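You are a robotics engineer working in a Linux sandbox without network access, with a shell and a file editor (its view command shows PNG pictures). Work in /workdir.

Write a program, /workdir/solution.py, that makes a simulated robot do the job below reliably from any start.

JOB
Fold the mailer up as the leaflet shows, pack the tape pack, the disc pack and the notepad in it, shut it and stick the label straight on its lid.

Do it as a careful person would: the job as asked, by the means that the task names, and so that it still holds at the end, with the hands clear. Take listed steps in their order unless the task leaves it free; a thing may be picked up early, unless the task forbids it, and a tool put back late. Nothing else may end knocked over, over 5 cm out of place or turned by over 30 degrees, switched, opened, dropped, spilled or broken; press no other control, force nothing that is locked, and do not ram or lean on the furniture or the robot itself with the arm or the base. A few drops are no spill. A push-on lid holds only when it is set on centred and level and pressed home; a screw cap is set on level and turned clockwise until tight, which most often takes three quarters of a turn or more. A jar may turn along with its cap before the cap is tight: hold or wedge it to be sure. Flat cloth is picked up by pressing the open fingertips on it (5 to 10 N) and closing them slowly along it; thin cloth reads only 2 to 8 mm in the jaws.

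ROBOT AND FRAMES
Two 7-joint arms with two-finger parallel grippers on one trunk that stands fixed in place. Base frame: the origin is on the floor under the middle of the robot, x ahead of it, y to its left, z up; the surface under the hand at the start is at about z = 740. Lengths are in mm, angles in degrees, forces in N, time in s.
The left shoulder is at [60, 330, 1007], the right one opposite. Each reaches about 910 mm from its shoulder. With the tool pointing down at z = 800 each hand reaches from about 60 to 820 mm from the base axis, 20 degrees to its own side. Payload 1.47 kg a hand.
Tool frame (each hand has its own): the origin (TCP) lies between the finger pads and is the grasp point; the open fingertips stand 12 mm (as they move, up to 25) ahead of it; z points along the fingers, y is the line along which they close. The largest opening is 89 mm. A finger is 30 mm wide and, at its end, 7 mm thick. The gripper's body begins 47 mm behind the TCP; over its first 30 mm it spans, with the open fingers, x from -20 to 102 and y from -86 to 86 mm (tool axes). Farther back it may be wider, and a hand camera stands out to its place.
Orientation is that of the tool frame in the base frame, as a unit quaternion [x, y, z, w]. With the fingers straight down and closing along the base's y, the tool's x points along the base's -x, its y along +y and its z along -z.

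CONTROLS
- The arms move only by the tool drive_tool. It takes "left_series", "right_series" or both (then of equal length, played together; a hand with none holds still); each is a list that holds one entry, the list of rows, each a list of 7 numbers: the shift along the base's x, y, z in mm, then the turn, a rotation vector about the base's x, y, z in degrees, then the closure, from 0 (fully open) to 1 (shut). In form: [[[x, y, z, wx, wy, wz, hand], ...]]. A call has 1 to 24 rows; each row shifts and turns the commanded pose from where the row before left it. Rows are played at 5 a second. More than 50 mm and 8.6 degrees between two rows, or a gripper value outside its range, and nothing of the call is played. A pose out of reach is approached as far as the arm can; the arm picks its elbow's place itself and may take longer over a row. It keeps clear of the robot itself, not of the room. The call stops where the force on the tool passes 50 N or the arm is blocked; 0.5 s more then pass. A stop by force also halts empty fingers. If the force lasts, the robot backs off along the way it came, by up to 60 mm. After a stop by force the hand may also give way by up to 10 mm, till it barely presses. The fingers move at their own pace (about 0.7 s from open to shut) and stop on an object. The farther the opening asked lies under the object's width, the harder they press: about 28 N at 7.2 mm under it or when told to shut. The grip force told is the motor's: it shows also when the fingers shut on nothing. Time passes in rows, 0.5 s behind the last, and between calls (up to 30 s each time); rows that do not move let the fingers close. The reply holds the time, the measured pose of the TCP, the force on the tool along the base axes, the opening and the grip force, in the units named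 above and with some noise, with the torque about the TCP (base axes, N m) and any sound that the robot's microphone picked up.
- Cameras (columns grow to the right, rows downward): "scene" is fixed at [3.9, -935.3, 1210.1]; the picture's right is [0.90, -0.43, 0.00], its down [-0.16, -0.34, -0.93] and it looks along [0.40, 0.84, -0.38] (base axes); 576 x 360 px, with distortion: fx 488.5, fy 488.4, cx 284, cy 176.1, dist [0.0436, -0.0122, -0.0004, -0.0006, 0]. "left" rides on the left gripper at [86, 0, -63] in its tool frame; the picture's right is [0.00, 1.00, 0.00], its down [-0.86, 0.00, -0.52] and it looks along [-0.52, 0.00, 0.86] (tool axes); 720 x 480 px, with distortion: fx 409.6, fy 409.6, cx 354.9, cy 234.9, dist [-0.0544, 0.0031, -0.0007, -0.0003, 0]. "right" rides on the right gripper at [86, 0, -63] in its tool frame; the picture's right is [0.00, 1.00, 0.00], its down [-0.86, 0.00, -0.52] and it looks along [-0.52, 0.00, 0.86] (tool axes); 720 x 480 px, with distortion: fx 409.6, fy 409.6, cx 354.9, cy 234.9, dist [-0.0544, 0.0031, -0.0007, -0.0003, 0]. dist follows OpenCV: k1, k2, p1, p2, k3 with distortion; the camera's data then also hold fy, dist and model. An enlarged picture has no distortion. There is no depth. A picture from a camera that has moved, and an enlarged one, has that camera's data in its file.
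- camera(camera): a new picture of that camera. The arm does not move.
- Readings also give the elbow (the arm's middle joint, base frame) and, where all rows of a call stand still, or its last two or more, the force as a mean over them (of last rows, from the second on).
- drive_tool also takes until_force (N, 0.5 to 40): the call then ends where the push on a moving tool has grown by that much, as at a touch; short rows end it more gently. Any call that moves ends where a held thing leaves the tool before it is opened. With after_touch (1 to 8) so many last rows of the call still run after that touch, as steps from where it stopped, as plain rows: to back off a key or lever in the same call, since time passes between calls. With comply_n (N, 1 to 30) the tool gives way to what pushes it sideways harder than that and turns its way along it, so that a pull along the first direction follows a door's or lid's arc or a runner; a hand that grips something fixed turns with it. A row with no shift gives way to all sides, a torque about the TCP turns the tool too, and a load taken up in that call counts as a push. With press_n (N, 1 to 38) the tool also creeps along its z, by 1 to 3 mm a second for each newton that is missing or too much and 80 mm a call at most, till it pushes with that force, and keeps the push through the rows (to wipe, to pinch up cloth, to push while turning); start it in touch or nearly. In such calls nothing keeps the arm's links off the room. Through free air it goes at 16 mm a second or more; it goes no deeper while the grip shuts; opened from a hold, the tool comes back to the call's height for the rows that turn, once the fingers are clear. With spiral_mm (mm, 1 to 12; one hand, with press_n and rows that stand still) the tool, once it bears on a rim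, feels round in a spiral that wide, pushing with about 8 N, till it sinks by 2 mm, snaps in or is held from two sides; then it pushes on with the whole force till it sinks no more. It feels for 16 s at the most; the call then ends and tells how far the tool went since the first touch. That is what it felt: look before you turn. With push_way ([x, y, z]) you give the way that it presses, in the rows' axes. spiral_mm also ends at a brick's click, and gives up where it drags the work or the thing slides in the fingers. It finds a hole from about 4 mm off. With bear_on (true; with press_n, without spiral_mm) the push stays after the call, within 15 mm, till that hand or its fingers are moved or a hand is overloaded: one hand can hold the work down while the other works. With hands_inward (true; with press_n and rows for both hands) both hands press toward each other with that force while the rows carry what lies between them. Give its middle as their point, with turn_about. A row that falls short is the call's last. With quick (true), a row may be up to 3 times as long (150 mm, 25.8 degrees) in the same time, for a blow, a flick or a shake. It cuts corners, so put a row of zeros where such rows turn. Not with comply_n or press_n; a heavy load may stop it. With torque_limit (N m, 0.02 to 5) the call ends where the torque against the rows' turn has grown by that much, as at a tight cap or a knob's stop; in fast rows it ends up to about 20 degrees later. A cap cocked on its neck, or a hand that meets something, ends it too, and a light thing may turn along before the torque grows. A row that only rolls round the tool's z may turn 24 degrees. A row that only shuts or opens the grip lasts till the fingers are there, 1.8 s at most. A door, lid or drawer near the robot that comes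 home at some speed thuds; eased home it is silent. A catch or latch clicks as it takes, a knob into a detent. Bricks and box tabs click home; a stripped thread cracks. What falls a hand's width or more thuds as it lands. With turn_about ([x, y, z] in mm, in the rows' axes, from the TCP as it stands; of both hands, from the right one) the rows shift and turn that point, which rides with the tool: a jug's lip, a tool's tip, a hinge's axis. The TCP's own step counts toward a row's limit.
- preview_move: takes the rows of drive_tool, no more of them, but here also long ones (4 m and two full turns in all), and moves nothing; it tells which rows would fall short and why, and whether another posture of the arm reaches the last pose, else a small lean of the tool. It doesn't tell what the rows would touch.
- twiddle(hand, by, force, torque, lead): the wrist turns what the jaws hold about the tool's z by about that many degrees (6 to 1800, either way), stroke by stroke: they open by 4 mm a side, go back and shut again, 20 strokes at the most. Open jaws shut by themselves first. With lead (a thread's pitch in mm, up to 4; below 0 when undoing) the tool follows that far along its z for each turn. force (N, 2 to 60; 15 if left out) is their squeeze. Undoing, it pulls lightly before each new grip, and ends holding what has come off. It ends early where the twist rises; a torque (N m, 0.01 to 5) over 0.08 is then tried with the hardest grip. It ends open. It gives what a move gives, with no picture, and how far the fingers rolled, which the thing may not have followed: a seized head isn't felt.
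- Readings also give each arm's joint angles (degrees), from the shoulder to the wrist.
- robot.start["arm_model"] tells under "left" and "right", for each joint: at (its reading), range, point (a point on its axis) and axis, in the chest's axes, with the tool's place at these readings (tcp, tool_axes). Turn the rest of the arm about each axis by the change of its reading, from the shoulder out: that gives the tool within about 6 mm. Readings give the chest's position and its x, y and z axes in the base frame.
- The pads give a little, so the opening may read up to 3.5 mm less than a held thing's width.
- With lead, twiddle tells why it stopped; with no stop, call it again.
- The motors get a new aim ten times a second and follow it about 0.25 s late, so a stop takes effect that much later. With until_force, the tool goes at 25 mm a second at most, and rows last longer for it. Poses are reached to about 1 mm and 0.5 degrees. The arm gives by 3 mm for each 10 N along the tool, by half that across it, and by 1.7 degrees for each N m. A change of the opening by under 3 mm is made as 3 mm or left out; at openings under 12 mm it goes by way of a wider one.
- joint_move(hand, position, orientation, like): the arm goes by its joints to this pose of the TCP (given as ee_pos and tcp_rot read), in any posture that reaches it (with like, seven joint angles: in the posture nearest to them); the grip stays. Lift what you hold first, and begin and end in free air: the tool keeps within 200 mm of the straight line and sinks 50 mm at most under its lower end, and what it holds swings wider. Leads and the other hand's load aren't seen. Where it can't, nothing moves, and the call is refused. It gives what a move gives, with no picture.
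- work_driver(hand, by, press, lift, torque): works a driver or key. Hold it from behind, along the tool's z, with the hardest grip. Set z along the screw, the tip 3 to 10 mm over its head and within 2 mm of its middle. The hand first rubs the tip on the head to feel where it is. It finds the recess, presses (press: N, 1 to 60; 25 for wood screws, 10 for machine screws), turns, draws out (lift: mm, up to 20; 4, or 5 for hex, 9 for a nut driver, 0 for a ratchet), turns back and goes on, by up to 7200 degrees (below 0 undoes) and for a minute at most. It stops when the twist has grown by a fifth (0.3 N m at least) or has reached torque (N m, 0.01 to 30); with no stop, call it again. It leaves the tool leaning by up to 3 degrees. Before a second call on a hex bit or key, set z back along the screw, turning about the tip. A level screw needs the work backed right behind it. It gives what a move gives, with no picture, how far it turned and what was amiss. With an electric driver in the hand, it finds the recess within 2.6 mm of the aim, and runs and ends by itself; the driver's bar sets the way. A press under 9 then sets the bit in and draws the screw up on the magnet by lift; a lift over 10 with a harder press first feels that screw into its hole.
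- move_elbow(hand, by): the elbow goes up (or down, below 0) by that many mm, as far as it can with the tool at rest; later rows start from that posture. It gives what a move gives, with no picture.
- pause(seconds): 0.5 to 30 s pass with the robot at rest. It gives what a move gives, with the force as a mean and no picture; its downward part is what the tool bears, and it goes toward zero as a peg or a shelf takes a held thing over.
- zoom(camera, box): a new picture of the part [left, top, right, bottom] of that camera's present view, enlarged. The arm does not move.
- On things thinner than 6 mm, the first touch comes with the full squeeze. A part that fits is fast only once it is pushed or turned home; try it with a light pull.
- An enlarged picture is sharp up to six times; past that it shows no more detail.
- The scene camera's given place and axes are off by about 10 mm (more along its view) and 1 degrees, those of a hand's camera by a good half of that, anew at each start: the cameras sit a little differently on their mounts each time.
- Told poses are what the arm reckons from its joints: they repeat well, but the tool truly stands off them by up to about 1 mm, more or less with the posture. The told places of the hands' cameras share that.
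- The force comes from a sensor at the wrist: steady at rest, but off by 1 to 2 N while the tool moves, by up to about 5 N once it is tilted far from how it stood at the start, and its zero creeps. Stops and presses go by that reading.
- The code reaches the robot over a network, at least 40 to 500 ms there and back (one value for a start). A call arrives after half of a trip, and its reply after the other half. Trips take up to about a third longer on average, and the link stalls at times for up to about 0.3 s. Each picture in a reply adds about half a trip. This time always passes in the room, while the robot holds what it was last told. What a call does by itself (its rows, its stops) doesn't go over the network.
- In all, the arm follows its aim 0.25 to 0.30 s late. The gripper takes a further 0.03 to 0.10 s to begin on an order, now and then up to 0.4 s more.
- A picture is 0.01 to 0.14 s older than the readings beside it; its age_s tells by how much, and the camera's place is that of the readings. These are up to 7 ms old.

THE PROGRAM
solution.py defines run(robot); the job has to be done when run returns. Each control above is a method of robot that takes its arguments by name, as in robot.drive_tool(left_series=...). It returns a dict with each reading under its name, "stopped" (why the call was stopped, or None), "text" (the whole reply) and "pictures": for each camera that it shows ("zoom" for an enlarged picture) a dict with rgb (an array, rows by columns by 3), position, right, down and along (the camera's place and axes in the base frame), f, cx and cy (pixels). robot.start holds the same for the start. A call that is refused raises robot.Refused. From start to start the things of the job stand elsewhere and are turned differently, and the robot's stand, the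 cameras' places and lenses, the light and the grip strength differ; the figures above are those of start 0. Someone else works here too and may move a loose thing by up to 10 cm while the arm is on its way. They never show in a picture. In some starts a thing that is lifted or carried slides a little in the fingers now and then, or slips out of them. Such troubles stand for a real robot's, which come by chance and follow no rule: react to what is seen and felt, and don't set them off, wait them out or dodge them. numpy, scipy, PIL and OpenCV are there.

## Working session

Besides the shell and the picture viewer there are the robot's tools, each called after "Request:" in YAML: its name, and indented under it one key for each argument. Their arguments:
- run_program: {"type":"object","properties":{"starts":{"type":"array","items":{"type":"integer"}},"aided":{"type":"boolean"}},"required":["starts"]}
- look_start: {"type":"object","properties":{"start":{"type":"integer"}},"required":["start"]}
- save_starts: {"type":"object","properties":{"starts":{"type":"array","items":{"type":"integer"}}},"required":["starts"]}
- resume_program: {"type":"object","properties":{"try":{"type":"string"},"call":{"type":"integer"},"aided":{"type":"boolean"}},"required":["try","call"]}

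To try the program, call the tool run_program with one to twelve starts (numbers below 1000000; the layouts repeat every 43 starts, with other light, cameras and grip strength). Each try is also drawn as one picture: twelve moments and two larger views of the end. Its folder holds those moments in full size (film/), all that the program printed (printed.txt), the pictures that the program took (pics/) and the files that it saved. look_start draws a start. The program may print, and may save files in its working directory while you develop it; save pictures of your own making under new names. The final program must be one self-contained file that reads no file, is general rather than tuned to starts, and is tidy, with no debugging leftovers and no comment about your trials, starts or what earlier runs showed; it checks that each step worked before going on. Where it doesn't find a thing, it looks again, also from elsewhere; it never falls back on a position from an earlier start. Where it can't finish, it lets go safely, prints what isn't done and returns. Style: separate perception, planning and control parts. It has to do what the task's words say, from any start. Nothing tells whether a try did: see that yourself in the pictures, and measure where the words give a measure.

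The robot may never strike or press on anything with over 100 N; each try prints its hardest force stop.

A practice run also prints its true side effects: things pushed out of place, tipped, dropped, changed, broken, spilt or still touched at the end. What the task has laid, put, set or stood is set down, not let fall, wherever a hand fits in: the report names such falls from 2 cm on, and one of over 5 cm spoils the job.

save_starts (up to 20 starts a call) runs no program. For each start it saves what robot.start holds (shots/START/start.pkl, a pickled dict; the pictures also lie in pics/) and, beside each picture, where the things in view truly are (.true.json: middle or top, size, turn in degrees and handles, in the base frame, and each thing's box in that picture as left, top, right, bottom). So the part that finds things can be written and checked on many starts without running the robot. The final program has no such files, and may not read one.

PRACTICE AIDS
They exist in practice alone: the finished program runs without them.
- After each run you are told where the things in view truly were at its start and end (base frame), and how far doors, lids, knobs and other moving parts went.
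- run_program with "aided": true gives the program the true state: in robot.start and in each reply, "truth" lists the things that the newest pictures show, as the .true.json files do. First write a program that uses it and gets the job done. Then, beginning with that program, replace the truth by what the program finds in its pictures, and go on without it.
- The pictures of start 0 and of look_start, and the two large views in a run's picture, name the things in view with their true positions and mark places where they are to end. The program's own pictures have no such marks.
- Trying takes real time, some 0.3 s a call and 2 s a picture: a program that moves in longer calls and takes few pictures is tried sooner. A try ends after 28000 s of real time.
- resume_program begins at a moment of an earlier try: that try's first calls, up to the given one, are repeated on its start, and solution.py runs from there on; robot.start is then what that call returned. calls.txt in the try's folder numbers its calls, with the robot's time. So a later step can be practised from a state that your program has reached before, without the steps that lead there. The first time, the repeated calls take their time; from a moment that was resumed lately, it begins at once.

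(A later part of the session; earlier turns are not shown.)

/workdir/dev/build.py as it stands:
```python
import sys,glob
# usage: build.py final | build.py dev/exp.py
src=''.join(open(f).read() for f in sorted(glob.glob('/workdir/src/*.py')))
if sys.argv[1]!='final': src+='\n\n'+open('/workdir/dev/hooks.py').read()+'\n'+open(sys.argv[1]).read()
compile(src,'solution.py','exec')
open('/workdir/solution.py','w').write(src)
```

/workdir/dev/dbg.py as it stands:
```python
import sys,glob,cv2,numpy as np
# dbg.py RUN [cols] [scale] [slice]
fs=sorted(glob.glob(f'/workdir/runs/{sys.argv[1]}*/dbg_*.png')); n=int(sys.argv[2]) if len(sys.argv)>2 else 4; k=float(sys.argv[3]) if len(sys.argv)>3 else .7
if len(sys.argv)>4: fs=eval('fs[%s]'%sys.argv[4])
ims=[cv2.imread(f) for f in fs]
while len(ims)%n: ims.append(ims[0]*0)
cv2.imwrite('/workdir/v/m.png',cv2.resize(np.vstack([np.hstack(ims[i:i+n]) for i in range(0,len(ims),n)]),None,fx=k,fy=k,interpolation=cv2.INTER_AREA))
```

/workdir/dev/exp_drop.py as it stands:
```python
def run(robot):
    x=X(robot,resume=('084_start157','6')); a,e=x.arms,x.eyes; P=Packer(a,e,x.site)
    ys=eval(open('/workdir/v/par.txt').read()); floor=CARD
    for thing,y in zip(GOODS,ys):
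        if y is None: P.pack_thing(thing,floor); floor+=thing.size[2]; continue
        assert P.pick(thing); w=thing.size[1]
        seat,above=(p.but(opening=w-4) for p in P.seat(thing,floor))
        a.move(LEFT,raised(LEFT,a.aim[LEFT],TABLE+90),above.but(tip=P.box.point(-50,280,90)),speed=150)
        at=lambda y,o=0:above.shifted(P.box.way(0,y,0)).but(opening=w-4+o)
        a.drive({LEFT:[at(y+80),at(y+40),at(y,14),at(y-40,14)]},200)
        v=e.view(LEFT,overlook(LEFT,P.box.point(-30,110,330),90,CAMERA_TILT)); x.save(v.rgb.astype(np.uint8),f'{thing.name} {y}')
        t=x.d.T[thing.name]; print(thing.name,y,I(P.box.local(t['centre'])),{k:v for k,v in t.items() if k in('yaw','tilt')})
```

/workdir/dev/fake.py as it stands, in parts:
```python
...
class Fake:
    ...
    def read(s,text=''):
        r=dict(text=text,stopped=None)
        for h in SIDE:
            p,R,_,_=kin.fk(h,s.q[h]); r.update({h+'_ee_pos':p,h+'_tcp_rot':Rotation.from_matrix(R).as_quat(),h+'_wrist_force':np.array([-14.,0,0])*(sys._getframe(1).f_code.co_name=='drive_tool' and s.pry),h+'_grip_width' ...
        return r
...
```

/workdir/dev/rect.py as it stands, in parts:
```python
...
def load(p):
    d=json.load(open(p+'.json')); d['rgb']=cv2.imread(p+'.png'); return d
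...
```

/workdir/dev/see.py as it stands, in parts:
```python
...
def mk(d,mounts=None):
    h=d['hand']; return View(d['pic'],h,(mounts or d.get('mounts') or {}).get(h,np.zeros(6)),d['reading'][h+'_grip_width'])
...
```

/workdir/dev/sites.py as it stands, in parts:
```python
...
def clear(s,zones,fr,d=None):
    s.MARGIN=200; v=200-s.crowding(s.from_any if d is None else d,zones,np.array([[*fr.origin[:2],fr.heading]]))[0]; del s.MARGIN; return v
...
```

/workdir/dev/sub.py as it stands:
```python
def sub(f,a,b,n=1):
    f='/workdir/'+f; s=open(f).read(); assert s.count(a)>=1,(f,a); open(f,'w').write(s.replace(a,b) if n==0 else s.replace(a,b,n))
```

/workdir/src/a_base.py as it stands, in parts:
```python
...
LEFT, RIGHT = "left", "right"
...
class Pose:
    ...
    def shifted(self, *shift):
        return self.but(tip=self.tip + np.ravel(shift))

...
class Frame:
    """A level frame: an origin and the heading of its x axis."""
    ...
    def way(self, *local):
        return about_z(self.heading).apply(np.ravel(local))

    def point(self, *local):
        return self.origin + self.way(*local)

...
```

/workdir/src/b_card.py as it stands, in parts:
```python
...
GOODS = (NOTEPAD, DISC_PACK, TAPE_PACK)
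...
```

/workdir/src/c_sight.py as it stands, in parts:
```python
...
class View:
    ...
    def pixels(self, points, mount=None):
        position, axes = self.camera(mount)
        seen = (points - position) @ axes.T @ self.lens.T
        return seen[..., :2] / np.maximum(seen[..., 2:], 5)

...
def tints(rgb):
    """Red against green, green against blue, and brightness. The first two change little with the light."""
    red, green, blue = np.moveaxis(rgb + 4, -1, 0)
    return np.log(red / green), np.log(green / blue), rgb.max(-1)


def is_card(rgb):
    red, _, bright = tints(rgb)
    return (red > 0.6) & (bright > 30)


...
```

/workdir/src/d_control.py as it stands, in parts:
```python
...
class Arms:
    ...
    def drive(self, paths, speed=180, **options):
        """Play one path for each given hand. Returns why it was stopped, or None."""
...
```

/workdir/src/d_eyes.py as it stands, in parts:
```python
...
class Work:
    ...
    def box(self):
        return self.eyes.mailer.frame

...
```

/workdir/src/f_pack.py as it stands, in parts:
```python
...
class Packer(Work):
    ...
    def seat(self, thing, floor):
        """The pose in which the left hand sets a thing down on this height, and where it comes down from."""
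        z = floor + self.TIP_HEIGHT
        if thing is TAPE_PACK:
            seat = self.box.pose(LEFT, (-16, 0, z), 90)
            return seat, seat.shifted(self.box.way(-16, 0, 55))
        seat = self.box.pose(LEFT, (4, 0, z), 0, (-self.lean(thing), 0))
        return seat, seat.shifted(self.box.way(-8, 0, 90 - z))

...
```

View /workdir/v/m.png

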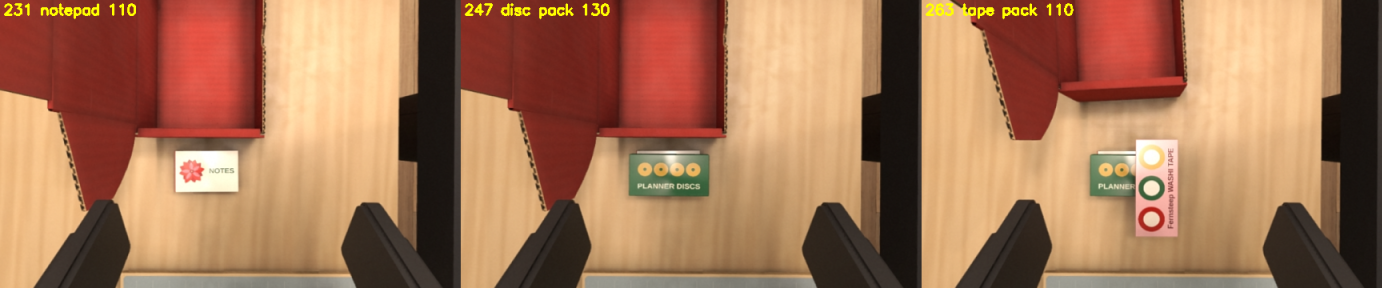

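```bash
cd /workdir; python3 - <<'E'
exec(open('dev/sub.py').read())
sub('src/f_pack.py','''seat.shifted(self.box.way(-16, 0, 55))''','''seat.shifted(self.box.way(-16, 0, 96 - z))''')
sub('dev/exp_drop.py',"at=lambda y,o=0:above.shifted(P.box.way(0,y,0))","y-=40; at=lambda y,o=0:above.shifted(P.box.way(0,y,0))")
sub('dev/exp_drop.py',"print(thing.name,y,","print(thing.name,y+40,")
sub('dev/exp_drop.py',"at(y-40,14)]","at(max(y-40,-10),14)]")
sub('dev/exp_drop.py',"a.drive({LEFT:[at(y+80)","a.drive({LEFT:[at(200),at(y+80)")
E
echo "(110,92,125)" > v/par.txt; python3 dev/build.py dev/exp_drop.py
```

```text
(no output)
```

Request:
resume_program:
  try: "084_start157"
  call: 216
  aided: true

```text
start 157: the program ran to its end; ended at 531 s after 47 calls; force stops 0; side effects: gift discs was dropped, not set down; gift notepad was dropped, not set down; tape pack was let fall 4 cm into its place; disc pack was let fall 8 cm into its place; notepad was let fall 8 cm into its place; picture: runs/086_start157/film.png
truly, at the start (base frame, mm): mailer middle [394.0, -74.0, 741.0], turned -119.0 degrees; tape pack middle [323.0, 288.0, 756.0], turned -87.0 degrees; mailer inside top [398.0, -76.0, 743.0], turned -119.0 degrees; disc pack middle [423.0, 289.0, 756.0], turned -94.0 degrees; notepad middle [523.0, 289.0, 756.0], turned -85.0 degrees; label middle [345.0, -400.0, 815.0], turned -110.0 degrees; mailer back wall middle [480.0, -122.0, 741.0], turned to -0.0 degrees (shut 90.0, open 0.0); mailer right back ear middle [417.0, -233.0, 741.0], turned to 0.0 degrees (shut 90.0, open 0.0); mailer lid middle [565.0, -168.0, 741.0], turned to -0.0 degrees (shut 90.0, open 0.0); mailer right outer wall middle [327.0, -197.0, 741.0], turned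 to 0.0 degrees (shut 90.0, open 0.0); mailer right lid wing middle [507.0, -273.0, 741.0], turned to 0.0 degrees (shut 90.0, open 0.0); mailer left back ear middle [541.0, -9.0, 741.0], turned to 0.0 degrees (shut 90.0, open 0.0); mailer right wall top middle [308.0, -232.0, 741.0], turned to 0.0 degrees (shut 90.0, open 0.0); mailer front wall middle [309.0, -27.0, 741.0], turned to 0.0 degrees (shut 90.0, open 0.0); mailer left outer wall middle [462.0, 48.0, 741.0], turned to 0.0 degrees (shut 90.0, open 0.0); mailer left lid wing middle [622.0, -64.0, 741.0], turned to 0.0 degrees (shut 90.0, open 0.0)
truly, at the end (base frame, mm): mailer middle [471.0, -73.0, 741.0], turned -90.0 degrees; tape pack middle [433.0, 72.0, 796.0], turned -90.0 degrees; mailer inside top [475.0, -73.0, 743.0], turned -90.0 degrees; disc pack middle [470.0, -25.0, 751.0], turned -179.0 degrees; notepad middle [465.0, 89.0, 748.0], turned -177.0 degrees; label middle [345.0, -400.0, 815.0], turned -110.0 degrees; mailer left lid wing middle [532.0, 47.0, 875.0], turned to 1.3 degrees (shut 90.0, open 0.0); mailer left wall top middle [471.0, 27.0, 815.0], turned to 89.0 degrees (shut 90.0, open 0.0); mailer tuck flap middle [534.0, -73.0, 967.0], turned to -0.0 degrees (shut 90.0, open 0.0); mailer left outer wall middle [471.0, 31.0, 778.0], turned to 89.6 degrees (shut 90.0, open 0.0); mailer lid middle [534.0, -73.0, 874.0], turned to -0.3 degrees (shut 90.0, open 0.0); mailer front wall middle [409.0, -73.0, 778.0], turned to 89.3 degrees (shut 90.0, open 0.0); mailer back wall middle [533.0, -73.0, 778.0], turned to 89.8 degrees (shut 90.0, open 0.0); mailer right wall top middle [472.0, -173.0, 814.0], turned to 91.5 degrees (shut 90.0, open 0.0); mailer right lid wing middle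 [534.0, -192.0, 875.0], turned to -0.8 degrees (shut 90.0, open 0.0); label feeder middle [380.0, -412.0, 777.0], turned -110.0 degrees
truly, parts that move: mailer back wall turns from 90 (shut) to 0 (open) degrees: -0 at the start, -0 to 89.8 on the way, 89.8 at the end; mailer right back ear turns from 90 (shut) to 0 (open) degrees: 0 at the start, 0 to 0 on the way, 0 at the end; mailer lid turns from 90 (shut) to 0 (open) degrees: -0 at the start, -0.3 to -0 on the way, -0.3 at the end; mailer right outer wall turns from 90 (shut) to 0 (open) degrees: 0 at the start, 0 to 89.6 on the way, 89.6 at the end; mailer right lid wing turns from 90 (shut) to 0 (open) degrees: 0 at the start, -0.8 to 0 on the way, -0.8 at the end; mailer left back ear turns from 90 (shut) to 0 (open) degrees: 0 at the start, 0 to 0 on the way, 0 at the end; mailer right wall top turns from 90 (shut) to 0 (open) degrees: 0 at the start, 0 to 91.5 on the way, 91.5 at the end; mailer front wall turns from 90 (shut) to 0 (open) degrees: 0 at the start, 0 to 89.3 on the way, 89.3 at the end
notepad 110 -4,162,8 {'yaw': -177.0, 'tilt': 180}
disc pack 92 0,48,11 {'yaw': -179.0, 'tilt': 180}
tape pack 125 -36,145,56 {'yaw': -90.0, 'tilt': 36}
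```

```bash
cd /workdir; python3 dev/dbg.py 086_start157 3 0.9
```

```text
(no output)
```

View /workdir/v/m.png

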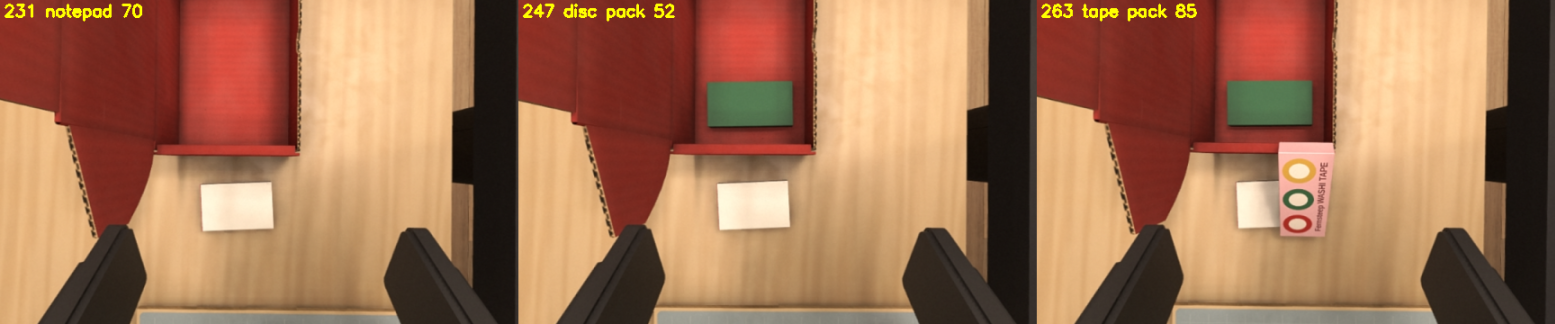

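```bash
cd /workdir
cat > dev/tint.py <<'E'
exec(open('dev/see.py').read())
S={}
def add(k,v): S.setdefault(k,[]).append(v)
for f in sorted(glob.glob('runs/08[346]*/look_*pick*')+glob.glob('runs/08[346]*/look_*check_tray*')+glob.glob('runs/086*/look_*run*')+glob.glob('runs/07[1]*/look_*pick*')):
    d=pickle.load(open(f,'rb')); v=mk(d); r,y,b=tints(cv2.GaussianBlur(v.rgb,(0,0),1))
    wood=(r>0.05)&(r<0.4)&(y>0.15)&(b>90)&(v.clear>0)
    if wood.mean()<.15: continue
    t=np.array([np.median(r[wood]),np.median(y[wood])]); add('table',(*t,np.median(b[wood])))
    def at(k,P):
        p=v.pixels(np.array(P)).round().astype(int); p=p[(p[:,0]>2)&(p[:,0]<717)&(p[:,1]>2)&(p[:,1]<477)]; p=p[v.clear[p[:,1],p[:,0]]>0]
        if len(p)>=4: add(k,(np.median(r[p[:,1],p[:,0]])-t[0],np.median(y[p[:,1],p[:,0]])-t[1],np.median(b[p[:,1],p[:,0]])))
    inb=[g for g in GOODS if g.name in d['T'] and d['T'][g.name]['centre'][1]<60]
    for g in GOODS:
        T=d['T'].get(g.name)
        if not T or T.get('tilt',0) not in(0,180) or (g in inb and g is not inb[-1]): continue
        F=Frame(np.array(T['centre'])+(0,0,g.size[2]/2),T['yaw']); a,c=g.size[0]/2-5,g.size[1]/2-4
        at(g.name+(' in' if g in inb else ''),[F.point(x,s*c,0) for x in np.linspace(-a,a,9) for s in(1,-1)])
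    T=d['T'].get('goods board')
    if T: F=Frame(np.array(T['centre'])+(0,0,4),T['yaw']); at('mat',[F.point(s*66,x,0) for x in np.linspace(-140,140,9) for s in(1,-1)])
    c=is_card(v.rgb)
    if c.mean()>.05: add('card',(np.median(r[c])-t[0],np.median(y[c])-t[1],np.median(b[c]))); add('card5',(np.percentile(r[c],5)-t[0],0,0))
    add('woodlo',(np.percentile(r[wood],2)-t[0],np.percentile(y[wood],2)-t[1],0)); add('woodhi',(np.percentile(r[wood],98)-t[0],np.percentile(y[wood],98)-t[1],0))
np.set_printoptions(precision=2)
for k,v in sorted(S.items()): v=np.array(v); print('%-13s %3d'%(k,len(v)),'red',np.percentile(v[:,0],(0,5,50,95,100)),'yel',np.percentile(v[:,1],(0,5,50,95,100)),'br',np.percentile(v[:,2],(0,50,100)).round())
E
OMP_NUM_THREADS=1 python3 dev/tint.py
```

```text
card          118 red [0.71 0.72 0.74 0.76 0.82] yel [-0.14 -0.13 -0.12 -0.1  -0.1 ] br [ 90. 111. 155.]
card5         118 red [0.47 0.5  0.56 0.65 0.68] yel [0. 0. 0. 0. 0.] br [0. 0. 0.]
disc pack     136 red [-0.87 -0.84 -0.78 -0.64 -0.34] yel [-0.17  0.05  0.13  0.15  0.17] br [ 49.  84. 128.]
disc pack in   23 red [-0.55 -0.55 -0.49 -0.42 -0.4 ] yel [0.01 0.01 0.03 0.07 0.07] br [ 93. 116. 131.]
mat           197 red [-0.26 -0.25 -0.24 -0.23 -0.22] yel [-0.32 -0.31 -0.3  -0.28 -0.25] br [110. 158. 215.]
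notepad        71 red [-0.22 -0.17 -0.11 -0.09 -0.09] yel [-0.24 -0.22 -0.2  -0.17 -0.15] br [148. 211. 255.]
notepad in     26 red [-0.23 -0.21 -0.17 -0.12 -0.11] yel [-0.3  -0.28 -0.22 -0.19 -0.19] br [224. 252. 255.]
table         312 red [0.12 0.17 0.21 0.26 0.28] yel [0.25 0.27 0.34 0.4  0.41] br [142. 188. 249.]
tape pack     159 red [-0.12  0.    0.08  0.11  0.15] yel [-0.32 -0.31 -0.3  -0.27 -0.26] br [130. 223. 255.]
tape pack in   42 red [-0.08 -0.06  0.    0.07  0.1 ] yel [-0.28 -0.27 -0.26 -0.25 -0.24] br [202. 239. 254.]
woodhi        312 red [0.03 0.04 0.07 0.1  0.15] yel [0.05 0.05 0.12 0.58 0.74] br [0. 0. 0.]
woodlo        312 red [-0.19 -0.14 -0.1  -0.03 -0.02] yel [-0.25 -0.22 -0.16 -0.07 -0.03] br [0. 0. 0.]
```

```bash
cd /workdir; wc -l src/*.py
```

```text
  144 src/a_base.py
   75 src/b_card.py
  409 src/c_sight.py
  123 src/c_tplan.py
  187 src/d_control.py
  189 src/d_eyes.py
  336 src/e_fold.py
   89 src/f_pack.py
  130 src/g_shut.py
  131 src/h_label.py
   42 src/z_run.py
 1855 total
```

```bash
cd /workdir; cat src/a_base.py src/b_card.py
```

```text
import re
from collections import namedtuple
from contextlib import suppress
from functools import partial

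import cv2
import numpy as np
from scipy.optimize import least_squares
from scipy.spatial.transform import Rotation

# ---------------------------------------------------------------- geometry

LEFT, RIGHT = "left", "right"
SIDE = {LEFT: 1, RIGHT: -1}
OTHER = {LEFT: RIGHT, RIGHT: LEFT}
OPEN = 88.8
POINT_DOWN = Rotation.from_quat([0, 1, 0, 0])
CAMERA_PLACE = np.array([86.0, 0.0, -63.0])
CAMERA_AXES = np.array([[0.0, 1.0, 0.0], [-0.855, 0.0, -0.518], [-0.518, 0.0, 0.855]])
CAMERA_TILT = 31.2


class Failure(Exception):
    """A step did not work and cannot be put right."""


def vec(*values):
    return np.array(values, float)


def sin(degrees):
    return np.sin(np.radians(degrees))


def cos(degrees):
    return np.cos(np.radians(degrees))


def wrap(degrees, period=360):
    return (degrees + period / 2) % period - period / 2


def spin(axis, degrees):
    return Rotation.from_rotvec(np.asarray(axis, float) * degrees, degrees=True)


def about_z(degrees):
    return spin((0, 0, 1), degrees)


def steps(first, last, step):
    """Evenly spaced values from first to last, at most step apart."""
    return np.linspace(first, last, int(np.ceil(abs(last - first) / step)) + 1)


def reach(opening):
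    """How far the fingertips stand ahead of the TCP at this opening."""
    return float(np.interp(opening, [0, 8.4, 22, 33, 44, 56, 67, 78, OPEN],
                           [24.7, 25.5, 25.5, 25.1, 24.1, 22.3, 19.8, 16.6, 12.5]))


class Pose:
    """A hand's pose in the base frame.

    tip lies midway between the fingertips, heading is the side that the camera stands out to,
    and lean is a level vector: the way the wrist leans off the vertical, in degrees.
    """

    def __init__(self, tip, heading, lean=(0, 0), opening=0.0):
        self.tip = np.array(tip, float)
        self.heading = float(heading)
        self.lean = np.array(lean, float)
        self.opening = float(opening)

    @classmethod
    def of_tool(cls, tcp, rotation, opening, near):
        """The pose of a tool frame, with its heading within half a turn of near."""
        back = -rotation.apply([0, 0, 1])
        level = max(np.hypot(back[0], back[1]), 1e-9)
        lean = back[:2] / level * np.degrees(np.arctan2(level, back[2]))
        camera = (spin((-lean[1], lean[0], 0), 1).inv() * rotation).apply([1, 0, 0])
        heading = near + wrap(np.degrees(np.arctan2(camera[1], camera[0])) - near)
        return cls(tcp - back * reach(opening), heading, lean, opening)

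    @property
    def rotation(self):
        return spin((-self.lean[1], self.lean[0], 0), 1) * about_z(self.heading + 180) * POINT_DOWN

    @property
    def tcp(self):
        return self.tip - self.rotation.apply([0, 0, reach(self.opening)])

    def but(self, **changes):
        return Pose(**{**vars(self), **changes})

    def shifted(self, *shift):
        return self.but(tip=self.tip + np.ravel(shift))

    def backed(self, distance):
        return self.shifted(self.rotation.apply([0, 0, -distance]))

    def turned(self, point, turn):
        """This pose carried round a point by a rotation."""
        heading = self.heading + turn.as_rotvec(degrees=True)[2]
        return Pose.of_tool(point + turn.apply(self.tcp - point), turn * self.rotation, self.opening, heading)

    def apart(self, other):
        """How far two poses differ, with a degree counted as two millimetres."""
        return np.linalg.norm(self.tip - other.tip) + 2 * np.degrees((self.rotation * other.rotation.inv()).magnitude())

    def towards(self, other, part):
        return Pose(*(mine + (theirs - mine) * part
                      for mine, theirs in zip(vars(self).values(), vars(other).values())))


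class Frame:
    """A level frame: an origin and the heading of its x axis."""

    def __init__(self, origin, heading):
        self.origin = np.array(origin, float)
        self.heading = float(heading)

    def way(self, *local):
        return about_z(self.heading).apply(np.ravel(local))

    def point(self, *local):
        return self.origin + self.way(*local)

    def local(self, points):
        return about_z(-self.heading).apply(np.asarray(points, float) - self.origin)

    def pose(self, hand, tip, turn, lean=(0, 0), opening=0.0):
        """A hand's pose given in this frame.

        At turn 0 the camera stands out toward -x, at 90 toward the other arm, at 180 toward +x
        and at 270 toward the hand's own side, which is the range that its wrist can roll through.
        """
        return Pose(self.point(tip), self.heading + 180 + SIDE[hand] * turn, self.way(*lean, 0)[:2], opening)

    def pad_pose(self, hand, point, facing, turn, lean=(0, 0), opening=OPEN):
        """A pose with the tip of one pad at a point: the pad whose face looks along facing."""
        pose = self.pose(hand, point, turn, lean, opening)
        across = pose.rotation.apply([0, 1, 0])
        return pose.shifted(across * np.sign(across @ self.way(facing)) * opening / 2)


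# ---------------------------------------------------------------- the mailer's shape
# Its frame lies on the table under the middle of the base, with x toward the lid and y to the left.

TABLE = 740.0
CARD = 3.0
HALF_DEPTH, HALF_WIDTH, WALL = 61.5, 103.2, 73.0
LID = 119.5


def mirrored(half):
    return half + [(x, -y) for x, y in reversed(half)]


def make_panels():
    """For each panel: its parent, a point on its crease, the crease's axis and its flat outline."""
    panels = {
        "base": (None, (0, 0), (0, 0), mirrored([(-61.5, 103.2), (61.5, 103.2)])),
        "front": ("base", (-61.5, 0), (0, 1),
                  mirrored([(-61.5, 100), (-134.5, 100), (-134.5, 11), (-127, 8), (-123.5, 0)])),
        "back": ("base", (61.5, 0), (0, -1), mirrored([(61.5, 100), (134.7, 100)])),
        "lid": ("back", (134.7, 0), (0, -1), mirrored([(134.7, 92), (254, 92)])),
        "flap": ("lid", (254, 0), (0, -1), mirrored([(254, 86.5), (299, 86.5), (313, 81), (319, 66.5)])),
    }
    ear = [(64.5, 100), (64.5, 152), (68.5, 156), (116, 156), (129.5, 131), (132, 100)]
    wing = [(136.5, 92), (137, 100), (140.5, 110), (146, 120), (154, 130), (165, 140), (186.5, 155), (223, 155),
            (246, 92)]
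    for name, side in SIDE.items():
        for part, parent, crease, outline in (
                ("front ear", "front", 100, [(-x, y) for x, y in ear]),
                ("back ear", "back", 100, ear),
                ("wing", "lid", 92, wing),
                ("outer", "base", 103.2, [(-62.5, 103.2), (-62.5, 176.2), (62.5, 176.2), (62.5, 103.2)]),
                ("top", f"{name} outer", 176.2, [(-58.5, 176.2), (-58.5, 183.1), (58.5, 183.1), (58.5, 176.2)]),
                ("inner", f"{name} top", 183.1, [(-58.5, 183.1), (-55.5, 253), (55.5, 253), (58.5, 183.1)])):
            panels[f"{name} {part}"] = (parent, (0, side * crease), (side, 0), [(x, side * y) for x, y in outline])
    return panels


PANELS = make_panels()


def placements(folds):
    """For each panel the rotation matrix and shift that take it from flat to the given fold angles."""
    placed = {None: (np.eye(3), np.zeros(3))}
    for name, (parent, crease, axis, _) in PANELS.items():
        turn, shift = placed[parent]
        fold = cv2.Rodrigues(vec(*axis, 0) * np.radians(folds.get(name, 0)))[0]
        pivot = vec(*crease, CARD / 2)
        placed[name] = turn @ fold, shift + turn @ (pivot - fold @ pivot)
    return placed


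# ---------------------------------------------------------------- the goods and the label
# Each is known by its size and by a sketch of its print: discs (x, y, radius) and bars (x from, to, y from, to).

Thing = namedtuple("Thing", "name size ground marks")
PAPER = (255, 250, 230)
NOTEPAD = Thing("notepad", (75, 52, 17), PAPER, [((245, 85, 75), -18, 0, 14), ((175, 195, 150), 3, 33, -3, 4)])
DISC_PACK = Thing("disc pack", (90, 50, 16), (70, 120, 70),
                  [((250, 200, 110), x, 7, 8) for x in (-27, -9, 9, 27)] + [((160, 190, 150), -35, 35, -16, -10)])
TAPE_PACK = Thing("tape pack", (110, 45, 17), (255, 195, 185),
                  [((215, 45, 35), -35, 5, 14), ((75, 115, 75), 0, 5, 14), ((250, 190, 90), 35, 5, 14),
                   ((215, 140, 135), -45, 45, -19, -13)] + [(PAPER, x, 5, 9) for x in (-35, 0, 35)])
LABEL = Thing("label", (100, 92, 0), (250, 250, 250),
              [((250, 185, 175), -41, 38, 30, 37), ((140, 135, 130), -34, 34, -35, -20)]
              + [((200, 195, 190), -41, end, y, y + 7) for y, end in ((13, 40), (2, 22), (-9, 17))])
GOODS = (NOTEPAD, DISC_PACK, TAPE_PACK)
MAT, FEEDER = 8.0, 75.0


def top_of(thing, place, floor):
    """The middle of a thing's top when it lies at a place on a floor this high over the table."""
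    return vec(*place[:2], TABLE + floor + thing.size[2])
```

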